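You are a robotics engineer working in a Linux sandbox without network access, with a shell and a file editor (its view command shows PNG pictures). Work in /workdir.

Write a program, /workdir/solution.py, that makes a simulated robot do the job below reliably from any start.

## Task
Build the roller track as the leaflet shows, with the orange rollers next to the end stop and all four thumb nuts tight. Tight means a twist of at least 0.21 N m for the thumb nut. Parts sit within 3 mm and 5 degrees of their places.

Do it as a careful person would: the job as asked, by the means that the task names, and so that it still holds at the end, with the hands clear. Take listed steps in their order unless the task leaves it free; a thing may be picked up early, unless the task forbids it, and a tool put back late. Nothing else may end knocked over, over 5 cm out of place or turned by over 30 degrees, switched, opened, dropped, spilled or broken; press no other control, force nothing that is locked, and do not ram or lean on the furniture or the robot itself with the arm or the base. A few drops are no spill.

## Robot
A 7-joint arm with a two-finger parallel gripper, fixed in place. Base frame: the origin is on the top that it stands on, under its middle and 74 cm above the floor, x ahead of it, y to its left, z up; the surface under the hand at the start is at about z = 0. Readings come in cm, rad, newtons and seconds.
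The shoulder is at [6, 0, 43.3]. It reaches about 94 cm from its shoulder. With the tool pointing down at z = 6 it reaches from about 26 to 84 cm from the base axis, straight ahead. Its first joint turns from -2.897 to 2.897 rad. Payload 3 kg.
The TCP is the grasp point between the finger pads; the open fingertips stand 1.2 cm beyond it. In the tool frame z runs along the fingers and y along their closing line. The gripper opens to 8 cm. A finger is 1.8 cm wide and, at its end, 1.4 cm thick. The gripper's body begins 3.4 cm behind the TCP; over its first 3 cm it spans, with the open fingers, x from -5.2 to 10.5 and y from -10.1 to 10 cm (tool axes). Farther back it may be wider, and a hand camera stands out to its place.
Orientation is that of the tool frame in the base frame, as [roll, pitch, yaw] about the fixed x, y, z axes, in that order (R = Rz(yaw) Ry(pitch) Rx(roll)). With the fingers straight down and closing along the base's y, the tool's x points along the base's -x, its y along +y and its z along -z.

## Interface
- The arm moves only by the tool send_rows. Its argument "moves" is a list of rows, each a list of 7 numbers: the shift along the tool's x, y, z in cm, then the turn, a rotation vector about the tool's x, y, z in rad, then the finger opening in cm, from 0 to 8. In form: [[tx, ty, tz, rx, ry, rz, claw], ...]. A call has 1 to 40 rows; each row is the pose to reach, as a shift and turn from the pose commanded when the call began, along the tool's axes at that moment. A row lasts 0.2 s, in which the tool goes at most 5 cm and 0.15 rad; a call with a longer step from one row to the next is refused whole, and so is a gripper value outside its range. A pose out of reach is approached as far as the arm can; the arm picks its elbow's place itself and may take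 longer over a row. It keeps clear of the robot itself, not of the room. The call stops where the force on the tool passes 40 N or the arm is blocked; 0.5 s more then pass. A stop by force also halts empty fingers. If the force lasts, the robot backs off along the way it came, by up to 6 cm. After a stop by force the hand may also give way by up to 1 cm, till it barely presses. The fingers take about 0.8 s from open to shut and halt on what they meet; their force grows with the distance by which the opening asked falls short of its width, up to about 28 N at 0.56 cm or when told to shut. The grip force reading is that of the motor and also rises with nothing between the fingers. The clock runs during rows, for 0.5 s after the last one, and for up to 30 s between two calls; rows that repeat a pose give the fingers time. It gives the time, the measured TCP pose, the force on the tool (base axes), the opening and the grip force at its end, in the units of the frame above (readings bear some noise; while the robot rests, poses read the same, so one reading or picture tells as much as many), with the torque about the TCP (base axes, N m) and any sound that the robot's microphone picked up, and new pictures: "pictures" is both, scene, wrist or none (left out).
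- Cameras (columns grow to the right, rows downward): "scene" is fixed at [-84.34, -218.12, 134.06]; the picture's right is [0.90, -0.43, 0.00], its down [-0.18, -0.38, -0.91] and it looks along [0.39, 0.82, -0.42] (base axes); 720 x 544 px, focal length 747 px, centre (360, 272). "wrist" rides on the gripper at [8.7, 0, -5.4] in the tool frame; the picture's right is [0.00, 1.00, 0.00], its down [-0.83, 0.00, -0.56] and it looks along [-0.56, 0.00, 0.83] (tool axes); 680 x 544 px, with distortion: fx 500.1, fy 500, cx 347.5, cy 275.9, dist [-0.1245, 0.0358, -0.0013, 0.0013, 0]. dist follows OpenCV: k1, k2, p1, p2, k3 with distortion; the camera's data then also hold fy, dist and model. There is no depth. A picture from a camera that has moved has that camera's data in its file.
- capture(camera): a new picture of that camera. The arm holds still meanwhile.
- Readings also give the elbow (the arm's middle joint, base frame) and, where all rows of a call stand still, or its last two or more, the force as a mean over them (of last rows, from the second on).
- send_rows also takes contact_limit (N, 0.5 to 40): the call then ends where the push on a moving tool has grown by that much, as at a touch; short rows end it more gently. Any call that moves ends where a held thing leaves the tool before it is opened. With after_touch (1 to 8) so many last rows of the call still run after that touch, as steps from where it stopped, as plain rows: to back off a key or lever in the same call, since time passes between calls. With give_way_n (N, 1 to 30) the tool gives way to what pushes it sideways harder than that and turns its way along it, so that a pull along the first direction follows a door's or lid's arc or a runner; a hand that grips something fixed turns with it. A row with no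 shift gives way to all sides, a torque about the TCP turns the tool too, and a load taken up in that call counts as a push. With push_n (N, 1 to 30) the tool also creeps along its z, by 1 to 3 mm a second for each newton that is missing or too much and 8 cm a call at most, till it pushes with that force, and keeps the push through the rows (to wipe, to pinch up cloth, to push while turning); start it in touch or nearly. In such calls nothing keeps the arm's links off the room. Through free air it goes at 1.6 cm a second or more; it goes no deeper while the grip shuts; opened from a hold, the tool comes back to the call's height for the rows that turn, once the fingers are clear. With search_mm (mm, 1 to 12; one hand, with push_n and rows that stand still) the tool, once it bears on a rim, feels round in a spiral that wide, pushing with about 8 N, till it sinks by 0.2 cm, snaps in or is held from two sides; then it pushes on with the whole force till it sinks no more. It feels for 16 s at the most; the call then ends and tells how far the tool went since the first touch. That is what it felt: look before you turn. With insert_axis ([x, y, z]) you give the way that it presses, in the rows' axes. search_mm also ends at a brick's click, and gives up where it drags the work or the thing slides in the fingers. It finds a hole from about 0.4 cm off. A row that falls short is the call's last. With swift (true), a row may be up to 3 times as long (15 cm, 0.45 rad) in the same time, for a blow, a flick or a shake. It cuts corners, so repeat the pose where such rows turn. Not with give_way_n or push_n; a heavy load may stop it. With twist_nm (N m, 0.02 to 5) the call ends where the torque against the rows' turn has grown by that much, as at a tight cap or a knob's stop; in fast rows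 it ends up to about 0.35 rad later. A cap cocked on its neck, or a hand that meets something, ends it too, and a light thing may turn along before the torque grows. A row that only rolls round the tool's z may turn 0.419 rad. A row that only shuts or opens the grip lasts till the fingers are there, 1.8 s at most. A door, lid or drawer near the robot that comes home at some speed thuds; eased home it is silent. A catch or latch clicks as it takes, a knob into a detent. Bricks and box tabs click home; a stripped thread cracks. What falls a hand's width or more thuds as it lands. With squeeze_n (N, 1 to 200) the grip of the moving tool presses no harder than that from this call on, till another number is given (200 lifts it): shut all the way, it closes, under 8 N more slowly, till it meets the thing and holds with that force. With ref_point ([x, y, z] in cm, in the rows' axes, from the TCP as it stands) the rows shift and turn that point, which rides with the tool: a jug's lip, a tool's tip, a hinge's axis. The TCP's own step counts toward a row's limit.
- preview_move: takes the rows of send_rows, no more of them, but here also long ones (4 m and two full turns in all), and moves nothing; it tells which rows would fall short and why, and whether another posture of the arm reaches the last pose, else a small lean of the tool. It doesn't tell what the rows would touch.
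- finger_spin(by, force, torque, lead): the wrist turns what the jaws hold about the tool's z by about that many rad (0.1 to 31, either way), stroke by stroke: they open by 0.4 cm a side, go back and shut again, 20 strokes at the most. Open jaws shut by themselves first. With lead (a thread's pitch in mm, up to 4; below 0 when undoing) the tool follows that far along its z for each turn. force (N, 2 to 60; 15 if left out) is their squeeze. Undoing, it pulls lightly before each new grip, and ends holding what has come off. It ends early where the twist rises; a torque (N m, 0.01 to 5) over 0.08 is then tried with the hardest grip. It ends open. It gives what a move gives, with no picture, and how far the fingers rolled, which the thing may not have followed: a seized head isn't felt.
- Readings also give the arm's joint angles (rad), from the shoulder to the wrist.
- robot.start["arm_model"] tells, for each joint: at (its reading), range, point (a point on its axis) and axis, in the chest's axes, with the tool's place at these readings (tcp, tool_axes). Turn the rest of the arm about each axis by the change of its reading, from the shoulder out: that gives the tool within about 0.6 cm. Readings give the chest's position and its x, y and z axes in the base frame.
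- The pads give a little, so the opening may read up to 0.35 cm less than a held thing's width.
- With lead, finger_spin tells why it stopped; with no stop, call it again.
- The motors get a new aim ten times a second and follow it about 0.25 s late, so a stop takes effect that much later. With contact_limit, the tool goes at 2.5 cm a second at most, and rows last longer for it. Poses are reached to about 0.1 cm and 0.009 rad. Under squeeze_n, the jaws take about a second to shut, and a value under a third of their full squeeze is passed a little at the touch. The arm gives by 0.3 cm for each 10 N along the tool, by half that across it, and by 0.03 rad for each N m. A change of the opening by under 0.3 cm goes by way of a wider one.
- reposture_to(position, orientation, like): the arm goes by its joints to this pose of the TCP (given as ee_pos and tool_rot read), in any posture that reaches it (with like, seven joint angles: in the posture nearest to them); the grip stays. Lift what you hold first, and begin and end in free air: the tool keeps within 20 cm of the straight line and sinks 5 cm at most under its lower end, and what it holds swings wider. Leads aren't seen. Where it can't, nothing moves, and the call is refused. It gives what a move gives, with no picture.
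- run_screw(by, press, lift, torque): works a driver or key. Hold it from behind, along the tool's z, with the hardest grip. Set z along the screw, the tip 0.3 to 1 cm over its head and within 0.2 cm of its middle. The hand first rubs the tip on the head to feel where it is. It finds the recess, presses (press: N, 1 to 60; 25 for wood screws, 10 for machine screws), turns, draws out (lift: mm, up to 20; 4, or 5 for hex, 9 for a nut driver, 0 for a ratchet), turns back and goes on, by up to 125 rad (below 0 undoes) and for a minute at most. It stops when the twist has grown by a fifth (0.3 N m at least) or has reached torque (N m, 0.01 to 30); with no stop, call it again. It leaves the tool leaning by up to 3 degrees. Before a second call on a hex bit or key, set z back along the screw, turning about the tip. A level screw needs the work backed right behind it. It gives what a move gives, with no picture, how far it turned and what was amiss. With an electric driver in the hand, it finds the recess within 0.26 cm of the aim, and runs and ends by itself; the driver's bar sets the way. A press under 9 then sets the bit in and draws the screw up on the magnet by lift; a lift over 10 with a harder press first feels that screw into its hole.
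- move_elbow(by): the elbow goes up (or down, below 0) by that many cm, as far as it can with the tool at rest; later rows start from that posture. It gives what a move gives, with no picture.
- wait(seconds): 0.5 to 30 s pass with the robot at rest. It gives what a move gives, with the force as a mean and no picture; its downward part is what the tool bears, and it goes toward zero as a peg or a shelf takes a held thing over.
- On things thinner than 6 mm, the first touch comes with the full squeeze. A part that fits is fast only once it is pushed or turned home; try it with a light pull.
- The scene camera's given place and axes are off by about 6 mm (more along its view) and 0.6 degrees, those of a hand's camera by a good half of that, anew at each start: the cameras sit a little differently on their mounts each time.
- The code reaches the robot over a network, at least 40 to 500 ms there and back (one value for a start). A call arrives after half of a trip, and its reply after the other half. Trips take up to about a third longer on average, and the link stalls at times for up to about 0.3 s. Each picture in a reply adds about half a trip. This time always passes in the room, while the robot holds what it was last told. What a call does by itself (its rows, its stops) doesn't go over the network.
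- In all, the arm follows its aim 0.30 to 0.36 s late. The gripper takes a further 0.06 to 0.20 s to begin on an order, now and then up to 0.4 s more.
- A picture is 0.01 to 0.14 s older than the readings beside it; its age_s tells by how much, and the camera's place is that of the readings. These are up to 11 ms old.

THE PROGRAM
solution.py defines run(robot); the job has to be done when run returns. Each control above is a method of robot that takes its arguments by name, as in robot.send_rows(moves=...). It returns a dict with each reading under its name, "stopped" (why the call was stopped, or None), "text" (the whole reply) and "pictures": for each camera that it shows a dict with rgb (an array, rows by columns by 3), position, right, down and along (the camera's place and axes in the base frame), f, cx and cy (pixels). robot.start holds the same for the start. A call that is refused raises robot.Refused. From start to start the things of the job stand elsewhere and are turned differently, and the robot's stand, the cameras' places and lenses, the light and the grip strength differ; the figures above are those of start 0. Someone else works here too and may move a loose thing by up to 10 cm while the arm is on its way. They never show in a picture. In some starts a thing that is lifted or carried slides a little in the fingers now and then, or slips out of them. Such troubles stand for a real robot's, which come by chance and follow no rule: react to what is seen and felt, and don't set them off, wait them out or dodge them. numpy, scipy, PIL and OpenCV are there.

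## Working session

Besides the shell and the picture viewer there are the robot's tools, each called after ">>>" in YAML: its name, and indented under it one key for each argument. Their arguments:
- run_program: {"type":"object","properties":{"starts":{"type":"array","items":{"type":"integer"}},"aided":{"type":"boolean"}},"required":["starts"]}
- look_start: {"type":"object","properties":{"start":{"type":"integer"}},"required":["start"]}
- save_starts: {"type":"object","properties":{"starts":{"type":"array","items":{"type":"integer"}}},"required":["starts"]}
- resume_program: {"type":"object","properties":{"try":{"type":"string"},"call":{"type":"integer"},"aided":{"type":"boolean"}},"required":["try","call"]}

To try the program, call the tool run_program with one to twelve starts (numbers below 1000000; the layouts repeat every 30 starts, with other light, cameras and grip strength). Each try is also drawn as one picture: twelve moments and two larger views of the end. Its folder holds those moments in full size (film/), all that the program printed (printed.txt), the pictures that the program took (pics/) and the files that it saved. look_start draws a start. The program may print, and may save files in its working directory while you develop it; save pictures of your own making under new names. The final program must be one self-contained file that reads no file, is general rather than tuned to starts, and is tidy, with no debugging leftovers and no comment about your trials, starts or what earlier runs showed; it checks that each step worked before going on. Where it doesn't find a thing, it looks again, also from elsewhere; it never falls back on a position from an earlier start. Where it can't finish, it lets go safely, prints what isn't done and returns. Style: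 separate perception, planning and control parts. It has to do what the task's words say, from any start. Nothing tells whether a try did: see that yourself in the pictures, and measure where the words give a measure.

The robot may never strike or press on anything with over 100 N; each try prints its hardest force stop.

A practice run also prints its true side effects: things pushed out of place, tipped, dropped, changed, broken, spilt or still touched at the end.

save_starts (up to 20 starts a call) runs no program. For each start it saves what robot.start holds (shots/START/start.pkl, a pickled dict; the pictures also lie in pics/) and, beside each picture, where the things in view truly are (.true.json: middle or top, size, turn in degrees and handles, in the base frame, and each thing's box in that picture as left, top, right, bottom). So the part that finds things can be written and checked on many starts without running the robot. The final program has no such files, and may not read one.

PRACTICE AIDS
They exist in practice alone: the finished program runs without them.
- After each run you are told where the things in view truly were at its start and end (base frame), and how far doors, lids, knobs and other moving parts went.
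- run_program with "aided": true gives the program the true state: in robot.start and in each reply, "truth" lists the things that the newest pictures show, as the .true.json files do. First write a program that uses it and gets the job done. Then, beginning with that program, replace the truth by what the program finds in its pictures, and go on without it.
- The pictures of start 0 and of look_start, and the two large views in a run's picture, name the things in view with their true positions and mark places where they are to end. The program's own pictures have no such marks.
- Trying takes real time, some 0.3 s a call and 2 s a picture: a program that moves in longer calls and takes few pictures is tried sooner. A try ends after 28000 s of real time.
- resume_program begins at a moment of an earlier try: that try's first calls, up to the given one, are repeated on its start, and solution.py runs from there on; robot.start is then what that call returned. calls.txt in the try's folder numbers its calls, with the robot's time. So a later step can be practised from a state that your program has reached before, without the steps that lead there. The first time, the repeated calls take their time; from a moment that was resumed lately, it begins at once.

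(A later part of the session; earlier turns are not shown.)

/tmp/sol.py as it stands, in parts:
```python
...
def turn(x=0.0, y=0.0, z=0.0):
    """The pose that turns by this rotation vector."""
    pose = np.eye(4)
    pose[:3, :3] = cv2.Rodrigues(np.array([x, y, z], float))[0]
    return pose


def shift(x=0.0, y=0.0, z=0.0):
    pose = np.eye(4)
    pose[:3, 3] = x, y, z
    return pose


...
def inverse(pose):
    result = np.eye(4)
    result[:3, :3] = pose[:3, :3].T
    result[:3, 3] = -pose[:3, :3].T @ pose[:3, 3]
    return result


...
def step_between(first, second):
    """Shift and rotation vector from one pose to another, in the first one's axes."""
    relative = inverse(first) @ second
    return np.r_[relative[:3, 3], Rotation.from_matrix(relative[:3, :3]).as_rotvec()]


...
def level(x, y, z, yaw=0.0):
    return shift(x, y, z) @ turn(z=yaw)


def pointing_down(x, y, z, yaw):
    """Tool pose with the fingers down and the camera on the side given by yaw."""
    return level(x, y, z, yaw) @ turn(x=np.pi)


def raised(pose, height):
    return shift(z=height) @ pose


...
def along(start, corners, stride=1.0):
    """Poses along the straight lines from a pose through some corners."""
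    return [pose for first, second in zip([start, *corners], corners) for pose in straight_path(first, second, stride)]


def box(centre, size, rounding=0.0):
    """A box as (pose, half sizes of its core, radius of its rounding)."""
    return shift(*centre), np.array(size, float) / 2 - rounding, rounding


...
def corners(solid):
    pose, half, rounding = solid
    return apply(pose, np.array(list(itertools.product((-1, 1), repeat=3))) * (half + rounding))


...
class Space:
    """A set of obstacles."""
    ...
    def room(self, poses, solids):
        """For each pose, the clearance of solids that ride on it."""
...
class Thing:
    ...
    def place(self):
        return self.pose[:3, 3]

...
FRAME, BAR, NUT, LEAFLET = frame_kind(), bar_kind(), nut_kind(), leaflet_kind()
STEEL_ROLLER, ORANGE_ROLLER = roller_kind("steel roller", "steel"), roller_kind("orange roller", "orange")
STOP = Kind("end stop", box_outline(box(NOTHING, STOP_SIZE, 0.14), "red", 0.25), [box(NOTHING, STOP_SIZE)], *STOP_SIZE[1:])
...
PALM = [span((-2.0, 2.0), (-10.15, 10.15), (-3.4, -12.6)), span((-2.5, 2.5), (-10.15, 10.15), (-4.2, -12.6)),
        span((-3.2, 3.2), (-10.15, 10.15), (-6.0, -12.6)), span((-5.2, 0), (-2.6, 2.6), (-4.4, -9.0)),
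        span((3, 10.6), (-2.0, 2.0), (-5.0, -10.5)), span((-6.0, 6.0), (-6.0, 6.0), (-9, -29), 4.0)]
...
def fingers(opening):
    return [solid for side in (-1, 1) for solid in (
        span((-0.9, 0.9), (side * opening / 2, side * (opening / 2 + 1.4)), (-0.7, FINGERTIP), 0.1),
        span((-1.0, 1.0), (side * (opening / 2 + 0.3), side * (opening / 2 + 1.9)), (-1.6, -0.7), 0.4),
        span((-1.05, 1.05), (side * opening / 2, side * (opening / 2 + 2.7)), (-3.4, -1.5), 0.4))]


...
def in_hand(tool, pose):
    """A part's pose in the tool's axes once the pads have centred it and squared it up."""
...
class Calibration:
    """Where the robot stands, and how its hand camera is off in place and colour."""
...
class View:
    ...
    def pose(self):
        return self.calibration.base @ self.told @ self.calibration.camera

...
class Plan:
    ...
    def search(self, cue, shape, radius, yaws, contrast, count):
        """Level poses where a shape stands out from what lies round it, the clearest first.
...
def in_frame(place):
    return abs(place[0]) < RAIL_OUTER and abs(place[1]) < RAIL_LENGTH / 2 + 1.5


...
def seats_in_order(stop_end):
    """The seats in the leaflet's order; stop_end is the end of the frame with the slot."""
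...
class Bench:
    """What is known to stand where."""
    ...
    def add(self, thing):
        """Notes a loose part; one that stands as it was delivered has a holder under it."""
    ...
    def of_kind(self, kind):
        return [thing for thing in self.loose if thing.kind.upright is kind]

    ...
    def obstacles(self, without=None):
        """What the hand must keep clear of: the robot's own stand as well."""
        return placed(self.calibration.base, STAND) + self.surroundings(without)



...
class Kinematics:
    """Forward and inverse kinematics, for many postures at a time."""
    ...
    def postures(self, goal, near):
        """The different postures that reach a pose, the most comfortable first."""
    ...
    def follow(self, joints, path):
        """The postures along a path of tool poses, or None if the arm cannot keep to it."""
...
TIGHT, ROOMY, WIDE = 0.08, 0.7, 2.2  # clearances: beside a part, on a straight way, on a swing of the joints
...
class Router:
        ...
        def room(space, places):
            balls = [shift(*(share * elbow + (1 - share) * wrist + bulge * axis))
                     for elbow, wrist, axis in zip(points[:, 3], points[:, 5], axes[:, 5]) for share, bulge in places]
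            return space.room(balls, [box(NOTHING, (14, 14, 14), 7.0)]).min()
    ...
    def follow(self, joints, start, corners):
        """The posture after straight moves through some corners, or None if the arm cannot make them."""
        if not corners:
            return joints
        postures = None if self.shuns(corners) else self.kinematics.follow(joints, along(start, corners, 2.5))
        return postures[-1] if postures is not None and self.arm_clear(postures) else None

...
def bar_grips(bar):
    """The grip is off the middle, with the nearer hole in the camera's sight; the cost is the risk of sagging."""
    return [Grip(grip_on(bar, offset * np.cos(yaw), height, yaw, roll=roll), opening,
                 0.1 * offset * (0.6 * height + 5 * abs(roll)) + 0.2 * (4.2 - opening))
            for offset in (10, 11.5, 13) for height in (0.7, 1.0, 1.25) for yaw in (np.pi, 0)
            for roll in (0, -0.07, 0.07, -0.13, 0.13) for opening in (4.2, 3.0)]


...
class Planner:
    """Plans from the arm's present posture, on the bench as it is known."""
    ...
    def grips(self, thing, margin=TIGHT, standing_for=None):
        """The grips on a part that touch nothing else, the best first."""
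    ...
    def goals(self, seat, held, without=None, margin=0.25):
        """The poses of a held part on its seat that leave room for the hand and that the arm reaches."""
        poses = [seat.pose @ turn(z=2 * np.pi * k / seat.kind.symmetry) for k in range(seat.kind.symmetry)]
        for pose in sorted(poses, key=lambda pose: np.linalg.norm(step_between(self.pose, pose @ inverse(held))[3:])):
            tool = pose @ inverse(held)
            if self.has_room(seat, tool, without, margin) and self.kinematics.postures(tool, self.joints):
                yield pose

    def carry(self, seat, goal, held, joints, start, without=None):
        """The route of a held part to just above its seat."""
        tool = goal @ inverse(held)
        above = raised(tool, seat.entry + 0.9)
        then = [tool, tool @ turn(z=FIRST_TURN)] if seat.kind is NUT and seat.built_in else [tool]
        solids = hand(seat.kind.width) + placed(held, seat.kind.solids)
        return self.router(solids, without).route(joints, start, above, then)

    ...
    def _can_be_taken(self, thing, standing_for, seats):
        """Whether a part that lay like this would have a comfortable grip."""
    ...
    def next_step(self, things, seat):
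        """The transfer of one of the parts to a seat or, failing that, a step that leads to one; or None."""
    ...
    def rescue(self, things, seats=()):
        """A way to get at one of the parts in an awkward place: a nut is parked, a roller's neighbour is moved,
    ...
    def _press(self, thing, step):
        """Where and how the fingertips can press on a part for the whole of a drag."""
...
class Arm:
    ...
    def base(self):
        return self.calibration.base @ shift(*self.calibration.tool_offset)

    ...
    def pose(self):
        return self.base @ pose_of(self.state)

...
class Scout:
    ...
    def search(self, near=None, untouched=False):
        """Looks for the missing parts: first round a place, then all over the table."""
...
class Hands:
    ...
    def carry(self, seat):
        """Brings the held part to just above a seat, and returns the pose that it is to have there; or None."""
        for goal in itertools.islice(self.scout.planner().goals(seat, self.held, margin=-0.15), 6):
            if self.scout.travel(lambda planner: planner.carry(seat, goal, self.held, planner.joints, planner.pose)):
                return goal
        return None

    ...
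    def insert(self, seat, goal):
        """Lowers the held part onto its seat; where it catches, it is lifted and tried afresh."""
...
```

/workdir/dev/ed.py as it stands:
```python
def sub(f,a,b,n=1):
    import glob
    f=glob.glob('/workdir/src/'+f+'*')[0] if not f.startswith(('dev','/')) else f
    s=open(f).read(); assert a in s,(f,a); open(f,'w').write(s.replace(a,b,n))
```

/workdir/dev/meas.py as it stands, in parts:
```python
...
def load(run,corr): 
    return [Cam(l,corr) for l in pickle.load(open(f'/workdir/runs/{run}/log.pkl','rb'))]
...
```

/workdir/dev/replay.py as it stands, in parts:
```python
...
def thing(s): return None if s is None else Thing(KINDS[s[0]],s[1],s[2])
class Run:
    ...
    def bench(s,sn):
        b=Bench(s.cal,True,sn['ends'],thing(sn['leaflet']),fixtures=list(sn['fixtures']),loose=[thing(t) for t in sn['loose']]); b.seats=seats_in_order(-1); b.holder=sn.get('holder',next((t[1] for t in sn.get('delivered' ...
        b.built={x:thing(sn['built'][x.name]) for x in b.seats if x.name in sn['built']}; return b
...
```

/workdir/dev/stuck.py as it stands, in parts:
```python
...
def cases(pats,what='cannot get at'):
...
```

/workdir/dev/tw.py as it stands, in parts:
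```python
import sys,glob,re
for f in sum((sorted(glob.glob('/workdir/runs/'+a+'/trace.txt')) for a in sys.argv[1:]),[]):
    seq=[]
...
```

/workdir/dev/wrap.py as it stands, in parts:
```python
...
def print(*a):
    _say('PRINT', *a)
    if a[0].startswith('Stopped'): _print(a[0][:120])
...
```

```bash
cd /workdir; cat > /tmp/c2.py <<'E'
import sys; sys.path.insert(0,'/workdir/dev')
from stuck import *
name,R,P,seat,T=next(cases(['032_start334']))
bar=T[0]
for st in ((-3,3),(-4.5,0),(-6,0),(-3,-3)):
    m=Thing(BAR,shift(*st)@bar.pose); G=P.grips(m,TIGHT,bar); print(st,len(G))
    O=P.bench.obstacles(bar); sp=Space(O)
    for g in sorted(bar_grips(m),key=lambda g:-min(sp.room([g.pose],PALM)[0],sp.room([raised(g.pose,.3)],fingers(g.opening))[0]))[:4]:
        rs=[Space([o]).room([g.pose],PALM)[0] for o in O]; k=int(np.argmin(rs))
        print('  ',step_between(m.pose@turn(x=np.pi),g.pose).round(2),g.opening,'palm %.2f'%rs[k],O[k][0][:3,3],O[k][1]+O[k][2],'fingers',sp.room([raised(g.pose,.3)],fingers(g.opening)),sp.room([g.pose],fingers(g.opening)))
E
python /tmp/c2.py
```

```text
(-3, 3) 4
   [-13.    -0.    -1.25   0.     0.    -3.14] 3.0 palm 0.32 [-47.67   4.91   8.42] [22.35 17.3   1.5 ] fingers [0.82] [0.82]
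   [-13.    -0.    -1.     0.     0.    -3.14] 3.0 palm 0.28 [-8.5  0.   2.5] [ 1.3 23.5  2.5] fingers [0.82] [0.73]
   [-13.    -0.    -1.     0.     0.    -3.14] 4.2 palm 0.28 [-8.5  0.   2.5] [ 1.3 23.5  2.5] fingers [0.22] [0.22]
   [-13.    -0.    -1.25   0.     0.    -3.14] 4.2 palm 0.32 [-47.67   4.91   8.42] [22.35 17.3   1.5 ] fingers [0.22] [0.22]
(-4.5, 0) 0
   [13. -0. -1.  0.  0.  0.] 4.2 palm -0.64 [-47.67   4.91   8.42] [22.35 17.3   1.5 ] fingers [1.03] [0.73]
   [13. -0. -1.  0.  0.  0.] 3.0 palm -0.64 [-47.67   4.91   8.42] [22.35 17.3   1.5 ] fingers [1.03] [0.73]
   [13.  -0.  -0.7  0.   0.   0. ] 4.2 palm -0.67 [ 0.   -9.2   4.25] [7.58 1.2  1.4 ] fingers [0.73] [0.43]
   [13.  -0.  -0.7  0.   0.   0. ] 3.0 palm -0.67 [ 0.   -9.2   4.25] [7.58 1.2  1.4 ] fingers [0.73] [0.43]
(-6, 0) 0
   [13.    0.   -0.7  -0.13 -0.    0.  ] 4.2 palm -1.49 [-47.67   4.91   8.42] [22.35 17.3   1.5 ] fingers [0.3] [-0.]
   [13.    0.   -0.7  -0.13 -0.    0.  ] 3.0 palm -1.49 [-47.67   4.91   8.42] [22.35 17.3   1.5 ] fingers [0.37] [0.07]
   [13.    0.   -1.   -0.13 -0.    0.  ] 4.2 palm -1.52 [-47.67   4.91   8.42] [22.35 17.3   1.5 ] fingers [0.6] [0.3]
   [13.    0.   -1.   -0.13 -0.    0.  ] 3.0 palm -1.52 [-47.67   4.91   8.42] [22.35 17.3   1.5 ] fingers [0.67] [0.37]
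(-3, -3) 6
   [13.   -0.   -1.25  0.07 -0.    0.  ] 3.0 palm 0.29 [-47.67   4.91   8.42] [22.35 17.3   1.5 ] fingers [0.37] [0.37]
   [11.5  -0.   -1.25  0.07 -0.    0.  ] 3.0 palm 0.26 [-47.67   4.91   8.42] [22.35 17.3   1.5 ] fingers [0.41] [0.41]
   [10.   -0.   -1.    0.07 -0.    0.  ] 3.0 palm 0.18 [ 0.   -9.2   4.25] [7.58 1.2  1.4 ] fingers [0.44] [0.44]
   [11.5  -0.   -1.    0.07 -0.    0.  ] 3.0 palm 0.18 [ 0.   -9.2   4.25] [7.58 1.2  1.4 ] fingers [0.41] [0.41]
```

```bash
cd /workdir; cat > /tmp/c2.py <<'E'
import sys; sys.path.insert(0,'/workdir/dev')
from stuck import *
name,R,P,seat,T=next(cases(['032_start334']))
bar=T[0]
for st in ((-3,-9),(-3,-12),(-4.5,-12),(-6,-12),(-2.5,3),(-2.5,0)):
    m=Thing(BAR,shift(*st)@bar.pose); G=P.grips(m,TIGHT,bar); print(st,len(G),len(P.grips(m,.35,bar)),P._can_be_taken(m,bar,[seat]),P._press(bar,np.r_[st,0.]) is not None)
    O=P.bench.obstacles(bar); sp=Space(O)
    for g in sorted(bar_grips(m),key=lambda g:-min(sp.room([g.pose],PALM)[0],sp.room([raised(g.pose,.3)],fingers(g.opening))[0]))[:2]:
        rs=[Space([o]).room([g.pose],PALM)[0] for o in O]; k=int(np.argmin(rs)); held=in_hand(g.pose,m.pose)
        print('  ',step_between(m.pose@turn(x=np.pi),g.pose).round(2),g.opening,'palm %.2f'%rs[k],O[k][0][:3,3],'fingers',sp.room([raised(g.pose,.3)],fingers(g.opening)),len(list(P.goals(seat,held,bar))),[len(P.kinematics.postures(g.pose@shift(z=-r),P.joints)) for r in (0,5.5)])
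E
python /tmp/c2.py; python - <<'E'
import pickle,numpy as np
L=pickle.load(open('/workdir/dev/layouts.pkl','rb'))
for k in range(30):
    B,yaw,yf,T=L[k]; print(k,np.round(B[:2,3],1),round(np.arctan2(B[1,0],B[0,0]),2),[(np.round(t['p'][:2],1).tolist(),round(t['a'],2)) for t in T if 'bar' in t['name']],[np.round(t['p'][:2]).astype(int).tolist() for t in T if 'nut' in t['name']])
E
```

```text
(-3, -9) 2 0 False True
   [10.   -0.   -1.25  0.07 -0.    0.  ] 3.0 palm 0.23 [-47.67   4.91   8.42] fingers [0.44] 2 [3, 3]
   [10.   -0.   -1.    0.07 -0.    0.  ] 3.0 palm 0.18 [  0.   -13.8    4.25] fingers [0.44] 0 [3, 3]
(-3, -12) 0 0 False True
   [-10.     0.    -1.25   0.     0.    -3.14] 4.2 palm -0.12 [0.   4.6  4.25] fingers [0.15] 2 [2, 2]
   [-10.     0.    -1.25   0.     0.    -3.14] 3.0 palm -0.12 [0.   4.6  4.25] fingers [0.75] 2 [2, 2]
(-4.5, -12) 0 0 False True
   [13.    0.   -1.25  0.13  0.    0.  ] 4.2 palm -0.35 [  0.   -21.7    5.75] fingers [0.85] 2 [3, 3]
   [13.    0.   -1.25  0.13  0.    0.  ] 3.0 palm -0.35 [  0.   -21.7    5.75] fingers [0.92] 2 [3, 3]
(-6, -12) 0 0 False True
   [13.    0.   -1.25  0.13  0.    0.  ] 4.2 palm -0.16 [  0.   -21.7    5.75] fingers [0.85] 2 [3, 3]
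   [13.    0.   -1.25  0.13  0.    0.  ] 3.0 palm -0.16 [  0.   -21.7    5.75] fingers [0.92] 2 [3, 3]
(-2.5, 3) 7 0 False True
   [-13.     0.    -1.25   0.     0.    -3.14] 3.0 palm 0.41 [ 0.   18.4   4.25] fingers [0.32] 2 [4, 6]
   [-13.     0.    -1.     0.     0.    -3.14] 3.0 palm 0.28 [-8.5  0.   2.5] fingers [0.32] 0 [4, 6]
(-2.5, 0) 0 0 False True
   [10.   -0.   -0.7   0.13  0.    0.  ] 3.0 palm 0.12 [-47.67   4.91   8.42] fingers [0.08] 0 [2, 2]
   [10.   -0.   -1.    0.13  0.    0.  ] 3.0 palm 0.15 [-47.67   4.91   8.42] fingers [0.08] 0 [2, 2]
0 [-40.  -14.4] 0.0 [([-20.9, -8.4], np.float64(-1.57)), ([-12.7, -0.5], np.float64(-1.48))] [[-23, 34]]
1 [-40.  -24.4] 0.0 [([-23.2, -4.8], np.float64(-1.71)), ([-12.3, 1.2], np.float64(-1.59))] [[-17, 48], [-15, 42], [-12, 36], [-18, 23]]
2 [-40.  -24.4] 0.0 [([-20.3, -4.8], np.float64(-1.5)), ([-12.3, -2.6], np.float64(-1.61))] [[-10, 51], [-24, 31], [-19, 30], [-19, 23]]
3 [-40.   10.6] 0.0 [([-22.8, -5.4], np.float64(-1.43)), ([-12.0, 1.9], np.float64(1.55))] [[-19, 45], [-20, 27], [-23, 22], [-12, 26]]
4 [-40.    0.6] 0.0 [([-20.2, -12.8], np.float64(-1.66)), ([-11.5, 5.8], np.float64(-1.55))] [[-4, 52], [-13, 40], [-2, 21], [-23, 22]]
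5 [-40.  -14.4] 0.0 [([-22.4, 9.8], np.float64(-1.48)), ([-14.7, -0.6], np.float64(-1.52))] [[-21, 43], [-13, 39], [-34, 23], [-14, 23]]
6 [-40.   -4.4] 0.0 [([-23.1, -3.1], np.float64(-1.68)), ([-15.8, -2.4], np.float64(-1.61))] [[-19, 47], [-17, 26], [-12, 23]]
7 [-40.   10.6] 0.0 [([-22.3, 6.0], np.float64(-1.55)), ([-16.2, -3.6], np.float64(-1.52))] [[-15, 37], [-3, 20]]
8 [-40.  -14.4] 0.0 [([-22.4, -6.4], np.float64(-1.69)), ([-11.9, 1.7], np.float64(-1.61))] [[-13, 43], [-13, 33]]
9 [-40.    0.6] 0.0 [([-21.3, 2.6], np.float64(-1.73)), ([-13.8, -3.8], np.float64(-1.59))] [[6, 11], [-23, 43], [-26, 36], [-12, 26]]
10 [-40.   10.6] 0.0 [([-21.6, -4.4], np.float64(-1.47)), ([-14.4, -2.8], np.float64(-1.54))] [[-13, 47], [-23, 37], [-22, 29], [-4, 12]]
11 [-40.   -4.4] 0.0 [([-20.2, 5.2], np.float64(-1.52)), ([-13.0, -1.4], np.float64(-1.47))] [[-31, 26]]
12 [-40.  -14.4] 0.79 [([-23.5, -6.1], np.float64(-1.62)), ([-17.4, -0.1], np.float64(-1.55))] [[-26, 45], [-12, 38], [-13, 29], [-12, 17]]
13 [-40.  -14.4] 0.0 [([-13.5, -2.8], np.float64(-1.45)), ([-22.4, 4.2], np.float64(-1.62))] [[-12, 47], [-5, 20], [-15, 24], [-22, 29]]
14 [-40.  -24.4] 0.79 [([-20.2, 0.3], np.float64(-1.54)), ([-13.8, -3.7], np.float64(-1.66))] [[-24, 34], [-13, 31], [-12, 23], [-21, 27]]
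15 [-40.    0.6] 0.0 [([-24.0, 7.0], np.float64(-1.5)), ([-15.8, 0.1], np.float64(-1.48))] [[-12, 39], [-13, 30]]
16 [-40.  -24.4] 0.79 [([-24.2, 0.9], np.float64(-1.36)), ([-12.4, 2.6], np.float64(-1.52))] [[-2, 51], [-20, 40], [-14, 33], [-20, 25]]
17 [-40.    0.6] 0.0 [([-24.2, -4.0], np.float64(-1.59)), ([-18.3, -2.8], np.float64(-1.62))] [[-17, 55], [-17, 37], [-20, 27], [-12, 30]]
18 [-40.  -24.4] 0.79 [([-23.9, 1.1], np.float64(-1.75)), ([-15.1, 0.9], np.float64(-1.54))] [[-13, 45], [-20, 35], [-12, 34], [-16, 24]]
19 [-40.  -14.4] 0.0 [([-22.4, -1.8], np.float64(-1.52)), ([-12.2, -1.8], np.float64(-1.55))] [[-1, 15], [-23, 30], [-26, 25], [-20, 39]]
20 [-40.    0.6] 0.0 [([-19.7, 1.0], np.float64(-1.5)), ([-13.6, -4.2], np.float64(-1.52))] [[-14, 37], [5, 10], [-15, 46], [-19, 34]]
21 [-40.    0.6] 0.0 [([-21.5, 10.5], np.float64(-1.54)), ([-14.6, -3.6], np.float64(-1.5))] [[-26, 42], [-28, 30], [-4, 22]]
22 [-40.  -24.4] 0.79 [([-20.9, -4.9], np.float64(-1.47)), ([-11.4, -2.2], np.float64(-1.59))] [[-20, 33], [-14, 39], [-26, 28]]
23 [-40.  -24.4] 0.0 [([-21.6, 3.2], np.float64(-1.47)), ([-15.2, -1.6], np.float64(-1.59))] [[-15, 53], [-14, 42], [-24, 32], [-14, 22]]
24 [-40.  -24.4] 0.0 [([-22.4, 0.6], np.float64(-1.55)), ([-12.1, -1.9], np.float64(-1.55))] [[-22, 42], [-20, 33], [-5, 23]]
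25 [-40.  -14.4] 0.0 [([-22.5, 3.2], np.float64(-1.64)), ([-15.6, -2.6], np.float64(-1.59))] [[-16, 47]]
26 [-40.   -4.4] 0.0 [([-21.3, 10.1], np.float64(-1.62)), ([-15.0, -0.4], np.float64(-1.64))] [[-18, 37], [-3, 12]]
27 [-40.  -14.4] 0.0 [([-22.5, 6.2], np.float64(-1.55)), ([-15.4, -3.4], np.float64(-1.52))] [[-32, 43], [-32, 24], [-3, 11], [-12, 41]]
28 [-40.    0.6] 0.0 [([-22.8, -1.0], np.float64(-1.75)), ([-11.6, 6.6], np.float64(-1.54))] [[-16, 37], [5, 22]]
29 [-40.    0.6] 0.0 [([-21.1, 7.4], np.float64(-1.54)), ([-14.9, -2.8], np.float64(-1.61))] [[-12, 26], [-4, 10]]
```

```bash
cd /workdir; for d in runs/03[12]_*; do grep -H -E "PRINT Trouble" $d/trace.txt | sed 's/runs\///; s/\/trace.txt//; s/PRINT Trouble with the//' | cut -c1-150 | grep -v "cannot get at the guide"; done
```

```text
031_start303:[ 344 c170]  steel roller in notch 6: the steel roller slipped out of the fingers.
031_start310:[ 786 c380]  thumb nut on the left far stud: the thumb nut is not where it was.
031_start310:[1453 c687]  thumb nut on the right near stud: the thumb nut has moved.
031_start313:[1272 c622]  thumb nut on the right near stud: the thumb nut is not where it was.
031_start315:[ 617 c314]  end stop in its slot: the end stop does not go onto its seat.
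031_start316:[ 277 c126]  steel roller in notch 4: the steel roller slipped out of the fingers.
031_start316:[ 383 c179]  steel roller in notch 5: the steel roller slipped out of the fingers.
031_start316:[ 537 c257]  steel roller in notch 7: the steel roller slipped out of the fingers.
031_start316:[ 596 c283]  steel roller in notch 7: the steel roller is not where it was.
031_start316:[1286 c573]  thumb nut on the left far stud: the thumb nut is not where it was.
031_start317:[ 602 c326]  guide bar on the far rail: the arm does not reach a pose.
031_start317:[ 966 c505]  thumb nut on the right far stud: the thumb nut slipped out of the fingers.
031_start317:[1027 c535]  thumb nut on the right far stud: the thumb nut slipped out of the fingers.
031_start317:[1636 c859]  thumb nut on the right near stud: the thumb nut is not where it was.
031_start319:[ 231 c95]  steel roller in notch 1: the thumb nut has moved.
031_start319:[ 306 c139]  steel roller in notch 1: the steel roller slipped out of the fingers.
031_start319:[ 804 c450]  guide bar on the near rail: the guide bar slipped out of the fingers.
032_start330:[ 568 c322]  guide bar on the far rail: the guide bar slipped out of the fingers.
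032_start330:[1289 c686]  thumb nut on the right near stud: the thumb nut is not where it was.
032_start331:[ 248 c123]  steel roller in notch 4: the steel roller slipped out of the fingers.
032_start331:[ 532 c292]  orange roller in notch 8: the orange roller does not go onto its seat.
032_start335:[ 125 c52]  steel roller in notch 1: the steel roller slipped out of the fingers.
032_start335:[ 292 c148]  steel roller in notch 4: the steel roller slipped out of the fingers.
032_start336:[ 578 c310]  guide bar on the far rail: the arm does not reach a pose.
032_start336:[1145 c603]  thumb nut on the left near stud: the thumb nut is not where it was.
032_start342:[ 639 c323]  end stop in its slot: the end stop does not go onto its seat.
032_start342:[ 800 c405]  end stop in its slot: the end stop does not go onto its seat.
032_start343:[ 340 c170]  steel roller in notch 5: the steel roller slipped out of the fingers.
```

```bash
cd /workdir; cat > dev/stress.py <<'E'
"""offline plan of bars and nuts with noise and moved nuts: FIRST LAST [moves]"""
import sys; sys.path.insert(0,'/workdir/dev')
from replay import *
L=pickle.load(open('/workdir/dev/layouts.pkl','rb')); st=pickle.load(open('/workdir/shots/0/start.pkl','rb'))
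def world(k,rng):
    B,yaw,yf,T=L[k]; B=shift(*rng.normal(0,.08,3))@B; cal=Calibration(base=B); K=Kinematics(st); K.base=B
    b=Bench(cal,True,(-60,60)); b.seats=seats_in_order(-1)
    for y,kd in zip([27.65,31.9,36.45,40.7,45.25,-28.75,-33.25,-37.55,-41.95],'sssossoss'): b.add(Thing(STEEL_ROLLER if kd=='s' else ORANGE_ROLLER,level(0.5,y,2.35)))
    b.add(Thing(STOP,level(-14.5,-34.05,4.35,np.pi/2))); b.leaflet=Thing(LEAFLET,level(10.0,0,0)); b.leaflet_home=b.leaflet.place
    n=lambda:rng.normal(0,.05,2)
    for t in T:
        if 'bar' in t['name']: b.add(Thing(BAR,level(*(t['p'][:2]+n()),.86,t['a']+rng.normal(0,.004))))
        if 'nut' in t['name']: b.add(Thing(NUT,level(*(t['p'][:2]+n()),.75)))
    while len(b.of_kind(NUT))<4:
        t=Thing(NUT,level(rng.uniform(-36,-12),rng.uniform(22,50),.75))
        if Space(b.obstacles()).room([raised(t.pose,.0)],[box((0,0,.6),(2.8,2.8,.4))])[0]>.9: b.add(t)
    return K,b
def move(b,t,rng):
    for _ in range(100):
        a=rng.uniform(0,7); p=shift(*(rng.uniform(4,10)*np.array([np.cos(a),np.sin(a)])))@t.pose
        if Space(b.obstacles(t)).room([raised(p,.7)],t.kind.solids)[0]>.5 and not in_frame(p[:3,3]) and -40<p[0,3]<9 and p[1,3]<57: t.pose=p; return
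def play(seed,moves=1,stop=None):
    rng=np.random.default_rng(seed); K,b=world(seed%30,rng); pose=pointing_down(0,0,25,np.pi); q=K.postures(pose,K.rest)[0]; out=[]; T0=time.time(); S=dict(q=q,pose=pose)
    P=lambda:Planner(K,b,S['q'],S['pose'])
    def mv(r): S['q'],S['pose']=r.joints,r.legs[-1].pose
    def line(corners):
        q=K.follow(S['q'],along(S['pose'],corners,2.5))
        if q is not None: S['q']=q[-1]; S['pose']=corners[-1]
    def do(t,seat):
        mv(t.approach)
        if isinstance(t,Drag):
            line([t.touch,t.end,t.end@shift(z=-4)]); s=t.end[:3,3]-t.touch[:3,3]; out.append('D%s(%.1f,%.0f)'%(t.thing.kind.name[0],s[0],s[1]))
            t.thing.pose=shift(*(s*rng.uniform(.9,1)))@t.thing.pose@turn(z=rng.normal(0,.008)); return
        line([t.grip.pose,*t.lift]); b.loose.remove(t.thing); held=in_hand(t.grip.pose,t.thing.pose)
        g,r=next(((g,r) for g in P().goals(t.seat,held,margin=-.15) for r in [P().carry(t.seat,g,held,S['q'],S['pose'])] if r),(t.seat.pose,None))
        if r: mv(r); tool=g@inverse(held); line([tool,raised(tool,3)])
        else: out.append('!carry')
        if t.seat is seat: b.built[seat]=Thing(seat.kind,seat.pose)
        else: b.loose.append(Thing(t.seat.kind,t.seat.pose))
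        out.append(t.seat.kind.name[0]+('' if t.seat.built_in else 'P'))
    for _ in range(4):
        t=P().rescue([n for n in b.of_kind(NUT) if in_frame(n.place)])
        if t: do(t,None)
    for seat in b.seats[:10]: b.loose.remove(b.of_kind(seat.kind)[0]); b.built[seat]=Thing(seat.kind,seat.pose)
    b.leaflet.pose=level(13.8,0,0); when=rng.integers(12,16,moves)
    for i,seat in list(enumerate(b.seats))[10:]:
        if i in when: move(b,rng.choice(b.of_kind(NUT)),rng)
        for a in range(8):
            things=b.of_kind(seat.kind); t=P().next_step(things,seat)
            if t is None: break
            do(t,seat)
            if seat in b.built: break
        if seat not in b.built:
            out.append('FAIL '+seat.name+str([x.place[:2].round(1).tolist() for x in things]))
            if stop: return P(),seat,things
            b.loose.remove(things[0]); b.built[seat]=Thing(seat.kind,seat.pose)
    print(seed,seed%30,'base y %.0f'%K.base[1,3],' '.join(out),'%.0fs'%(time.time()-T0),flush=True)
if __name__=='__main__':
    for k in range(int(sys.argv[1]),int(sys.argv[2])): play(k,*map(int,sys.argv[3:]))
E
python - <<'E'
import sys; sys.path.insert(0,'/workdir/dev')
from ed import sub
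sub('40','''    def _can_be_taken(self, thing, standing_for, seats):
        """Whether a part that lay like this would have a comfortable grip."""
        for grip in self.grips(thing, 0.35, standing_for)[:12]:''','''    def _can_be_taken(self, thing, standing_for, seats, margin=COMFORTABLE):
        """Whether a part that lay like this would have a grip with this much room round it."""
        for grip in self.grips(thing, margin, standing_for)[:12]:''')
sub('40','''        """The shortest drag after which one of the parts can be taken, or None."""''','''        """The shortest drag after which one of the parts can be taken, comfortably if that can be; or None."""''')
sub('40','''        for step, thing in itertools.product(sorted(steps, key=np.linalg.norm), things):''','''        for margin, step, thing in itertools.product((COMFORTABLE, 2 * TIGHT), sorted(steps, key=np.linalg.norm), things):''')
sub('40','self._can_be_taken(moved, thing, seats):','self._can_be_taken(moved, thing, seats, margin):')
sub('35','TIGHT, ROOMY, WIDE = 0.08, 0.7, 2.2  # clearances: beside a part, on a straight way, on a swing of the joints','''TIGHT, COMFORTABLE = 0.08, 0.35  # clearances beside a part
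ROOMY, WIDE = 0.7, 2.2  # clearances on a straight way, and on a swing of the joints''')
E
timeout 550 python dev/stress.py 0 60 > /tmp/s0.txt & (sleep 6; timeout 540 python dev/stress.py 60 120 > /tmp/s1.txt); wait; cat /tmp/s0.txt /tmp/s1.txt | wc -l; grep -h -E "FAIL|!" /tmp/s0.txt /tmp/s1.txt; grep -h -E "^[0-9]+ 4 " /tmp/s0.txt /tmp/s1.txt
```

```text
112
21 21 base y 1 tP Dg(0.0,3) g Dg(-6.0,0) g t t t FAIL thumb nut on the right near stud[[-33.3, 55.3]] 40s
37 7 base y 11 tP g Dg(0.0,3) g t t t FAIL thumb nut on the right near stud[[-31.4, 29.9]] 47s
64 4 base y 1 tP g Dg(-3.0,3) g t t t FAIL thumb nut on the right near stud[[-28.6, 15.8]] 44s
77 17 base y 1 Dg(0.0,-3) g Dg(0.0,-3) g t t t FAIL thumb nut on the right near stud[[-21.5, 56.5]] 40s
4 4 base y 1 tP g Dg(-3.0,3) g t t t tP t 7s
34 4 base y 0 tP g Dg(-3.0,3) g t t t Dt(1.0,0) tP t 8s
64 4 base y 1 tP g Dg(-3.0,3) g t t t FAIL thumb nut on the right near stud[[-28.6, 15.8]] 44s
94 4 base y 1 tP g Dg(-3.0,3) g t t t Dt(0.0,6) tP t 12s
```

```bash
cd /workdir; awk '/ADVANCE end stop/{f=1} /ADVANCE guide/{f=0} f' runs/032_start342/trace.txt | cut -c1-170 | head -80
```

```text
[ 515 c255] ADVANCE end stop in its slot
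[ 515 c255]  take end sto [-14.49, -34.03, 4.31] y-1.57 s0.92 grip [1.5, -0.0, -1.1, 0.0, 0.0, 0.0] 2.6 -> end stop in its slot
[ 521 c258]   again True p63 d [-0.0, -0.01, -0.01, 0.0, 0.0] s1.00 
[ 523 c259]   creep False left [0.06, -0.04, -0.07] F [-0.7, -0.4, -0.2] T [0.01, 0.0, -0.05]
[ 529 c261]   creep False left [0.02, 0.06, -0.05] F [-0.3, 0.2, 0.0] T [-0.01, 0.01, -0.01]
[ 531 c262]   grip True 0.56 42.1 [-14.5, -35.62, 5.43]
[ 536 c266]   held p64 d [0.503, 0.0, -1.738, 0.022] 
[ 544 c270]   held p65 d [-0.826, 0.0, 0.265, 0.22] 
[ 554 c273]   creep True left [0.55, 0.02, -3.11] F [-0.2, -0.2, 1.4] T [-0.13, -0.14, 0.03]
[ 554 c274]   held p66 d [0.022, 0.0, -0.68, -0.002] 
[ 556 c276]   held p67 d [0.0, 0.0, 0.0, 0.0] 
[ 566 c279]   creep True left [0.37, -0.03, -2.65] F [-0.6, 0.7, 0.2] T [-0.03, -0.04, -0.02]
[ 566 c280]   held p68 d [0.0, 0.0, 0.0, 0.0] 
[ 568 c282]   held p69 d [0.007, 0.0, 0.661, 0.001] 
[ 578 c286]   creep True left [0.48, -0.01, -3.1] F [-0.3, -1.2, 1.0] T [-0.08, -0.04, 0.06]
[ 578 c287]   held p70 d [0.0, 0.0, 0.0, 0.0] 
[ 580 c289]   held p71 d [0.006, 0.0, -0.516, 0.001] 
[ 591 c293]   creep True left [0.35, -0.02, -2.8] F [0.1, -0.7, 1.4] T [-0.12, -0.11, 0.02]
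[ 591 c294]   held p72 d [0.0, 0.0, 0.0, 0.0] 
[ 593 c296]   held p73 d [0.0, 0.0, 0.0, 0.0] 
[ 605 c301]   creep True left [0.31, 0.09, -2.82] F [-0.4, -1.9, 0.4] T [-0.16, -0.02, 0.07]
[ 605 c302]   held p74 d [0.0, 0.0, 0.0, 0.0] 
[ 608 c304]   held p75 d [0.0, 0.0, 0.0, 0.0] 
[ 618 c309]   creep True left [0.42, -0.02, -3.56] F [0.4, 0.3, -0.2] T [0.03, -0.05, 0.01]
[ 618 c310]   held p76 d [0.0, 0.0, 0.0, 0.0] 
[ 620 c312]   held p77 d [0.0, 0.0, 0.0, 0.0] 
[ 626 c314]   creep True left [0.4, 0.03, -3.59] F [2.1, -1.8, 0.0] T [-0.08, -0.05, -0.02]
[ 626 c315]   held p78 d [0.0, 0.0, 0.0, 0.0] 
[ 628 c317]   held p79 d [0.0, 0.0, 0.0, 0.0] 
[ 636 c321]   creep True left [0.42, -0.0, -3.66] F [1.0, -1.8, -0.6] T [-0.04, -0.07, -0.03]
[ 636 c322]   held p80 d [0.0, 0.0, 0.0, 0.0] 
[ 639 c323]   !! insert Trouble the end stop does not go onto its seat
[ 639 c323] PRINT Trouble with the end stop in its slot: the end stop does not go onto its seat.
[ 639 c323]  PUT BACK
[ 640 c324]   steer -s- [-2.0, 0.4, 0.6, 2.5, -2.4, 0.0, -1.5] [-1.8, 0.3, 0.0, 2.7, -2.0, 0.1, -0.6]
[ 644 c327]   held p81 d [0.469, 0.0, -0.727, -0.113] 
[ 654 c329]   creep True left [0.0, 0.01, -0.21] F [-0.2, 0.9, 0.2] T [-0.01, -0.01, -0.02]
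[ 654 c330]   held p82 d [0.0, 0.0, 0.0, 0.0] 
[ 654 c330]   let go at [-14.51, -34.03, 4.22]
[ 658 c332] search ['end stop'] [-14.63, -33.25, 10.11]
[ 669 c339]   add end sto [-14.54, -34.01, 4.33] y-1.57 s1.00 
[ 669 c339] ADVANCE end stop in its slot
[ 669 c339]  take end sto [-14.54, -34.01, 4.33] y-1.57 s1.00 grip [-1.5, 0.0, -1.1, 0.0, 0.0, -3.14] 2.6 -> end stop in its slot
[ 679 c342]   again True p86 d [-0.29, -0.05, -0.0, 0.0, 0.0] s0.95 
[ 682 c343]   creep False left [-0.01, -0.05, 0.02] F [0.8, -0.5, 0.2] T [-0.01, -0.01, 0.02]
[ 689 c346]   creep False left [-0.08, 0.02, -0.04] F [0.9, -0.5, -0.1] T [-0.01, 0.02, -0.02]
[ 691 c347]   grip True 0.56 41.9 [-14.47, -32.24, 5.47]
[ 695 c351]   held p87 d [0.0, 0.0, 0.0, 0.0] 
[ 702 c353]   held p88 d [0.0, 0.0, 0.0, 0.0] 
[ 714 c357]   creep True left [0.15, 0.04, -2.77] F [1.2, 0.9, -0.5] T [0.01, 0.01, 0.0]
[ 714 c358]   held p89 d [0.0, 0.0, 0.0, 0.0] 
[ 716 c360]   held p90 d [0.0, 0.0, 0.0, 0.0] 
[ 726 c363]   creep True left [0.07, 0.01, -2.7] F [0.5, 0.3, -0.7] T [0.0, 0.0, -0.01]
[ 726 c364]   held p91 d [0.0, 0.0, 0.0, 0.0] 
[ 728 c366]   held p92 d [0.0, 0.0, 0.0, 0.0] 
[ 736 c368]   creep True left [0.18, 0.01, -2.67] F [0.1, -1.8, -0.9] T [-0.17, -0.06, 0.06]
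[ 736 c369]   held p93 d [0.0, 0.0, 0.0, 0.0] 
[ 738 c371]   held p94 d [0.0, 0.0, 0.0, 0.0] 
[ 750 c376]   creep True left [0.19, 0.04, -2.59] F [2.6, 2.9, 0.8] T [-0.1, -0.28, -0.14]
[ 750 c377]   held p95 d [0.0, 0.0, 0.0, 0.0] 
[ 753 c379]   held p96 d [0.0, 0.0, 0.0, 0.0] 
[ 762 c384]   creep True left [0.2, 0.07, -3.94] F [-0.9, -0.9, -0.3] T [-0.01, 0.04, 0.07]
[ 762 c385]   held p97 d [0.0, 0.0, 0.0, 0.0] 
[ 764 c387]   held p98 d [0.0, 0.0, 0.0, 0.0] 
[ 774 c390]   creep True left [0.31, -0.07, -2.56] F [1.3, 1.8, 0.3] T [0.09, -0.1, -0.11]
[ 774 c391]   held p99 d [0.0, 0.0, 0.0, 0.0] 
[ 783 c393]   held p100 d [0.0, 0.0, 0.0, 0.0] 
[ 790 c397]   creep True left [0.21, 0.0, -4.2] F [0.3, 1.3, -1.1] T [0.0, -0.02, -0.02]
[ 790 c398]   held p101 d [0.0, 0.0, 0.0, 0.0] 
[ 792 c400]   held p102 d [0.0, 0.0, 0.0, 0.0] 
[ 798 c403]   creep True left [0.16, -0.01, -4.15] F [-0.2, -1.0, 2.6] T [0.08, 0.16, 0.05]
[ 798 c404]   held p103 d [0.0, 0.0, 0.0, 0.0] 
[ 800 c405]   !! insert Trouble the end stop does not go onto its seat
[ 800 c405] PRINT Trouble with the end stop in its slot: the end stop does not go onto its seat.
[ 800 c405]  PUT BACK
[ 801 c406]   steer -s- [-1.4, 0.3, 0.1, 2.8, -0.6, -0.1, 0.1] [-2.0, 0.4, 0.1, 2.7, -1.2, 0.0, -1.5]
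[ 806 c409]   held p104 d [0.0, 0.0, 0.0, 0.0] 
[ 820 c412]   creep True left [-0.04, 0.08, -0.45] F [-0.1, 0.7, -0.1] T [-0.04, 0.03, 0.0]
[ 820 c413]   held p105 d [0.0, 0.0, 0.0, 0.0] 
[ 820 c413]   let go at [-14.45, -33.81, 4.47]
```

```bash
cd /workdir; for d in runs/027_* runs/03[12]_*; do echo -n "${d#runs/} "; awk '/ADVANCE end stop/{f=1} /ADVANCE guide/{f=0} f' $d/trace.txt | awk '/take end/{printf "| grip%s ", ($0 ~ /\[1.5,/ ? "+" : "-"); g=0} /grip True/{g=1} /PUT BACK/{g=0} g&&/creep/{s=$0; sub(/.*left \[/,"",s); sub(/\].*/,"",s); n=split(s,a,", "); printf "%s ",a[3]} END{print ""}'; done
```

```text
027_start200 | grip- -0.03 
027_start201 | grip- -0.24 
027_start202 | grip- -0.32 
027_start203 | grip+ -0.34 
027_start204 | grip+ -0.3 
027_start205 | grip+ -0.27 
027_start206 | grip+ -2.85 -0.92 
027_start207 | grip- -0.28 
027_start208 | grip+ -0.31 
027_start209 | grip- -0.26 
027_start213 | grip+ -0.29 
027_start214 | grip+ -0.29 
031_start303 | grip+ -0.27 
031_start305 | grip- -0.25 
031_start307 | grip+ -0.26 
031_start310 | grip+ -0.29 
031_start311 | grip+ -3.72 -3.16 -0.26 
031_start312 | grip- -0.31 
031_start313 | grip+ -0.28 
031_start315 | grip+ -3.57 -3.42 -3.05 -2.46 -3.34 -3.84 -3.25 -3.71 | grip+ -0.25 
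031_start316 | grip- -0.27 
031_start317 | grip- -0.25 
031_start318 | grip+ -0.29 
031_start319 | grip- -0.25 
032_start330 | grip- -0.29 
032_start331 | grip+ -0.24 
032_start332 | grip+ -0.61 
032_start334 | grip- -0.27 
032_start335 | grip+ -0.27 
032_start336 | grip- -0.18 
032_start338 | grip+ -0.27 
032_start339 | grip+ -0.24 
032_start341 | grip+ -0.24 
032_start342 | grip+ -3.11 -2.65 -3.1 -2.8 -2.82 -3.56 -3.59 -3.66 | grip- -2.77 -2.7 -2.67 -2.59 -3.94 -2.56 -4.2 -4.15 | grip+ -0.28 
032_start343 | grip+ -0.26 
032_start344 | grip- -0.28 
```

```bash
cd /workdir; python - <<'E'
import sys; sys.path.insert(0,'/workdir/dev')
from replay import *
import re
for d in sorted(glob.glob('/workdir/runs/02[3-9]_*')+glob.glob('/workdir/runs/03*')):
    try: T=open(d+'/trace.txt').read().split('\n')
    except Exception: continue
    for i,l in enumerate(T):
        if 'PRINT' in l and ('not where it was' in l or 'has moved' in l):
            prev=[x for x in T[:i] if ' take ' in x or ' drag ' in x][-1]; nxt=[x for x in T[i:] if ' add ' in x or ' take ' in x or ' drag ' in x]
            if any('slipped' in x for x in T[max(0,i-25):i]): continue
            f=lambda x: re.search(r'(take|drag|add) (.*?) \[(.*?)\]',x).groups()
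            a=f(prev); b=f(nxt[0]) if nxt else ('','','0,0,0'); A=np.array(eval(a[2])); B=np.array(eval(b[2]))
            try: by=Run(d).base[1,3]
            except Exception: by=99
            print(d[-12:],'by %.0f'%by,a[1],A[:2],'->',b[1],B,'%.1f'%np.linalg.norm(A-B))
E
```

```text
Traceback (most recent call last):
  File "<stdin>", line 12, in <module>
  File "<stdin>", line 11, in <lambda>
AttributeError: 'NoneType' object has no attribute 'groups'
```

```bash
cd /workdir; cat > dev/moves.py <<'E'
import sys; sys.path.insert(0,'/workdir/dev')
from replay import *
import re
f=lambda x: re.search(r'\] +(take|drag|add) (.*?) \[(.*?)\]',x)
for d in sorted(glob.glob('/workdir/runs/02[3-9]_*')+glob.glob('/workdir/runs/03*')):
    try: T=open(d+'/trace.txt').read().split('\n')
    except Exception: continue
    for i,l in enumerate(T):
        if 'PRINT' in l and ('not where it was' in l or 'has moved' in l):
            prev=[f(x) for x in T[:i] if f(x)]; nxt=[f(x) for x in T[i:] if f(x)]
            if not nxt or any('slipped' in x for x in T[max(0,i-25):i]): continue
            a=prev[-1].groups(); b=nxt[0].groups(); A=np.array(eval(a[2])); B=np.array(eval(b[2]))
            try: by=Run(d).base[1,3]
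            except Exception: by=99
            print(d[-12:],'by %.0f'%by,a[1],A[:2],'->',b[1],B,'%.1f'%np.linalg.norm(A-B))
E
python dev/moves.py
```

```text
/026_start72 by -14 steel r [  0.22 -41.81] -> steel r [  0.76 -17.8    1.24] 24.0
/026_start72 by -14 steel r [  0.76 -17.8 ] -> steel r [ 0.18 44.02  2.31] 61.8
/026_start73 by -14 orange  [ 0.65 40.88] -> orange  [ 0.68 40.81  2.43] 0.1
/026_start73 by -14 orange  [ 0.68 40.81] -> orange  [ 0.67 40.8   2.47] 0.0
/026_start73 by -14 orange  [ 0.67 40.8 ] -> orange  [ 0.67 40.81  2.42] 0.1
/026_start73 by -14 orange  [ 0.67 40.86] -> orange  [ 0.63 40.77  2.48] 0.2
/026_start73 by -14 orange  [ 0.63 40.77] -> orange  [ 0.64 40.79  2.51] 0.0
/026_start76 by -24 thumb n [-12.89  37.21] -> thumb n [-2.19 50.91  0.75] 17.4
/026_start76 by -24 head nu [-12.98  37.26] -> thumb n [-12.9   38.05   0.74] 0.9
/026_start76 by -24 thumb n [-12.9   38.05] -> head nu [-12.89  38.03   0.75] 0.0
/026_start79 by -14 head nu [-1.34 15.13] -> thumb n [-1.39 15.22  1.03] 0.3
027_start204 by -24 thumb n [-14.    26.04] -> thumb n [-16.48  35.45   0.75] 9.7
027_start205 by -14 thumb n [-15.97  47.33] -> thumb n [-21.54  45.53   0.76] 5.9
028_start242 by -24 thumb n [-10.61  26.  ] -> head nu [-10.6   26.02   0.75] 0.0
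028_start242 by -24 thumb n [-11.55  26.07] -> head nu [-11.54  26.08   0.76] 0.0
028_start243 by 11 thumb n [-22.8   21.88] -> head nu [-22.83  21.88   0.75] 0.0
028_start243 by 11 edge nu [10.38 21.15] -> edge nu [-4.28 11.46  3.33] 17.6
028_start246 by -4 flat st [-11.74 -43.61] -> flat st [-12.06 -43.55   1.43] 0.4
028_start246 by -4 flat st [-12.06 -43.55] -> flat st [-11.73 -43.52   1.58] 0.4
028_start254 by -24 thumb n [-13.98  26.14] -> thumb n [-11.89  35.6    0.76] 9.7
028_start273 by 11 thumb n [-19.9   27.45] -> thumb n [-29.17  29.82   0.75] 9.6
028_start273 by 11 thumb n [-22.81  21.87] -> head nu [-22.85  21.83   0.76] 0.1
028_start273 by 11 head nu [-22.85  21.83] -> thumb n [-22.8   21.87   0.76] 0.1
028_start273 by 11 thumb n [-22.8   21.87] -> head nu [-22.87  21.84   0.76] 0.1
028_start273 by 11 head nu [-22.87  21.84] -> thumb n [-22.76  21.86   0.75] 0.1
028_start273 by 11 thumb n [-22.76  21.86] -> head nu [-22.87  21.85   0.75] 0.1
031_start310 by 11 thumb n [-14.08  40.91] -> thumb n [-17.64  33.31   0.74] 8.4
031_start310 by 11 head nu [-13.96  41.01] -> thumb n [-14.    41.02   0.76] 0.0
031_start316 by -24 thumb n [-14.08  33.28] -> thumb n [-15.9   39.79   0.75] 6.8
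031_start317 by 1 thumb n [-16.89  37.02] -> thumb n [-13.27  42.38   0.75] 6.5
031_start319 by -14 head nu [-1.29 15.14] -> thumb n [-1.21 15.25  1.06] 0.3
032_start330 by -14 thumb n [-13.84  47.01] -> thumb n [-13.74  38.56   0.75] 8.5
032_start336 by -4 thumb n [-26.23  20.69] -> thumb n [-20.81  22.46   0.75] 5.7
```

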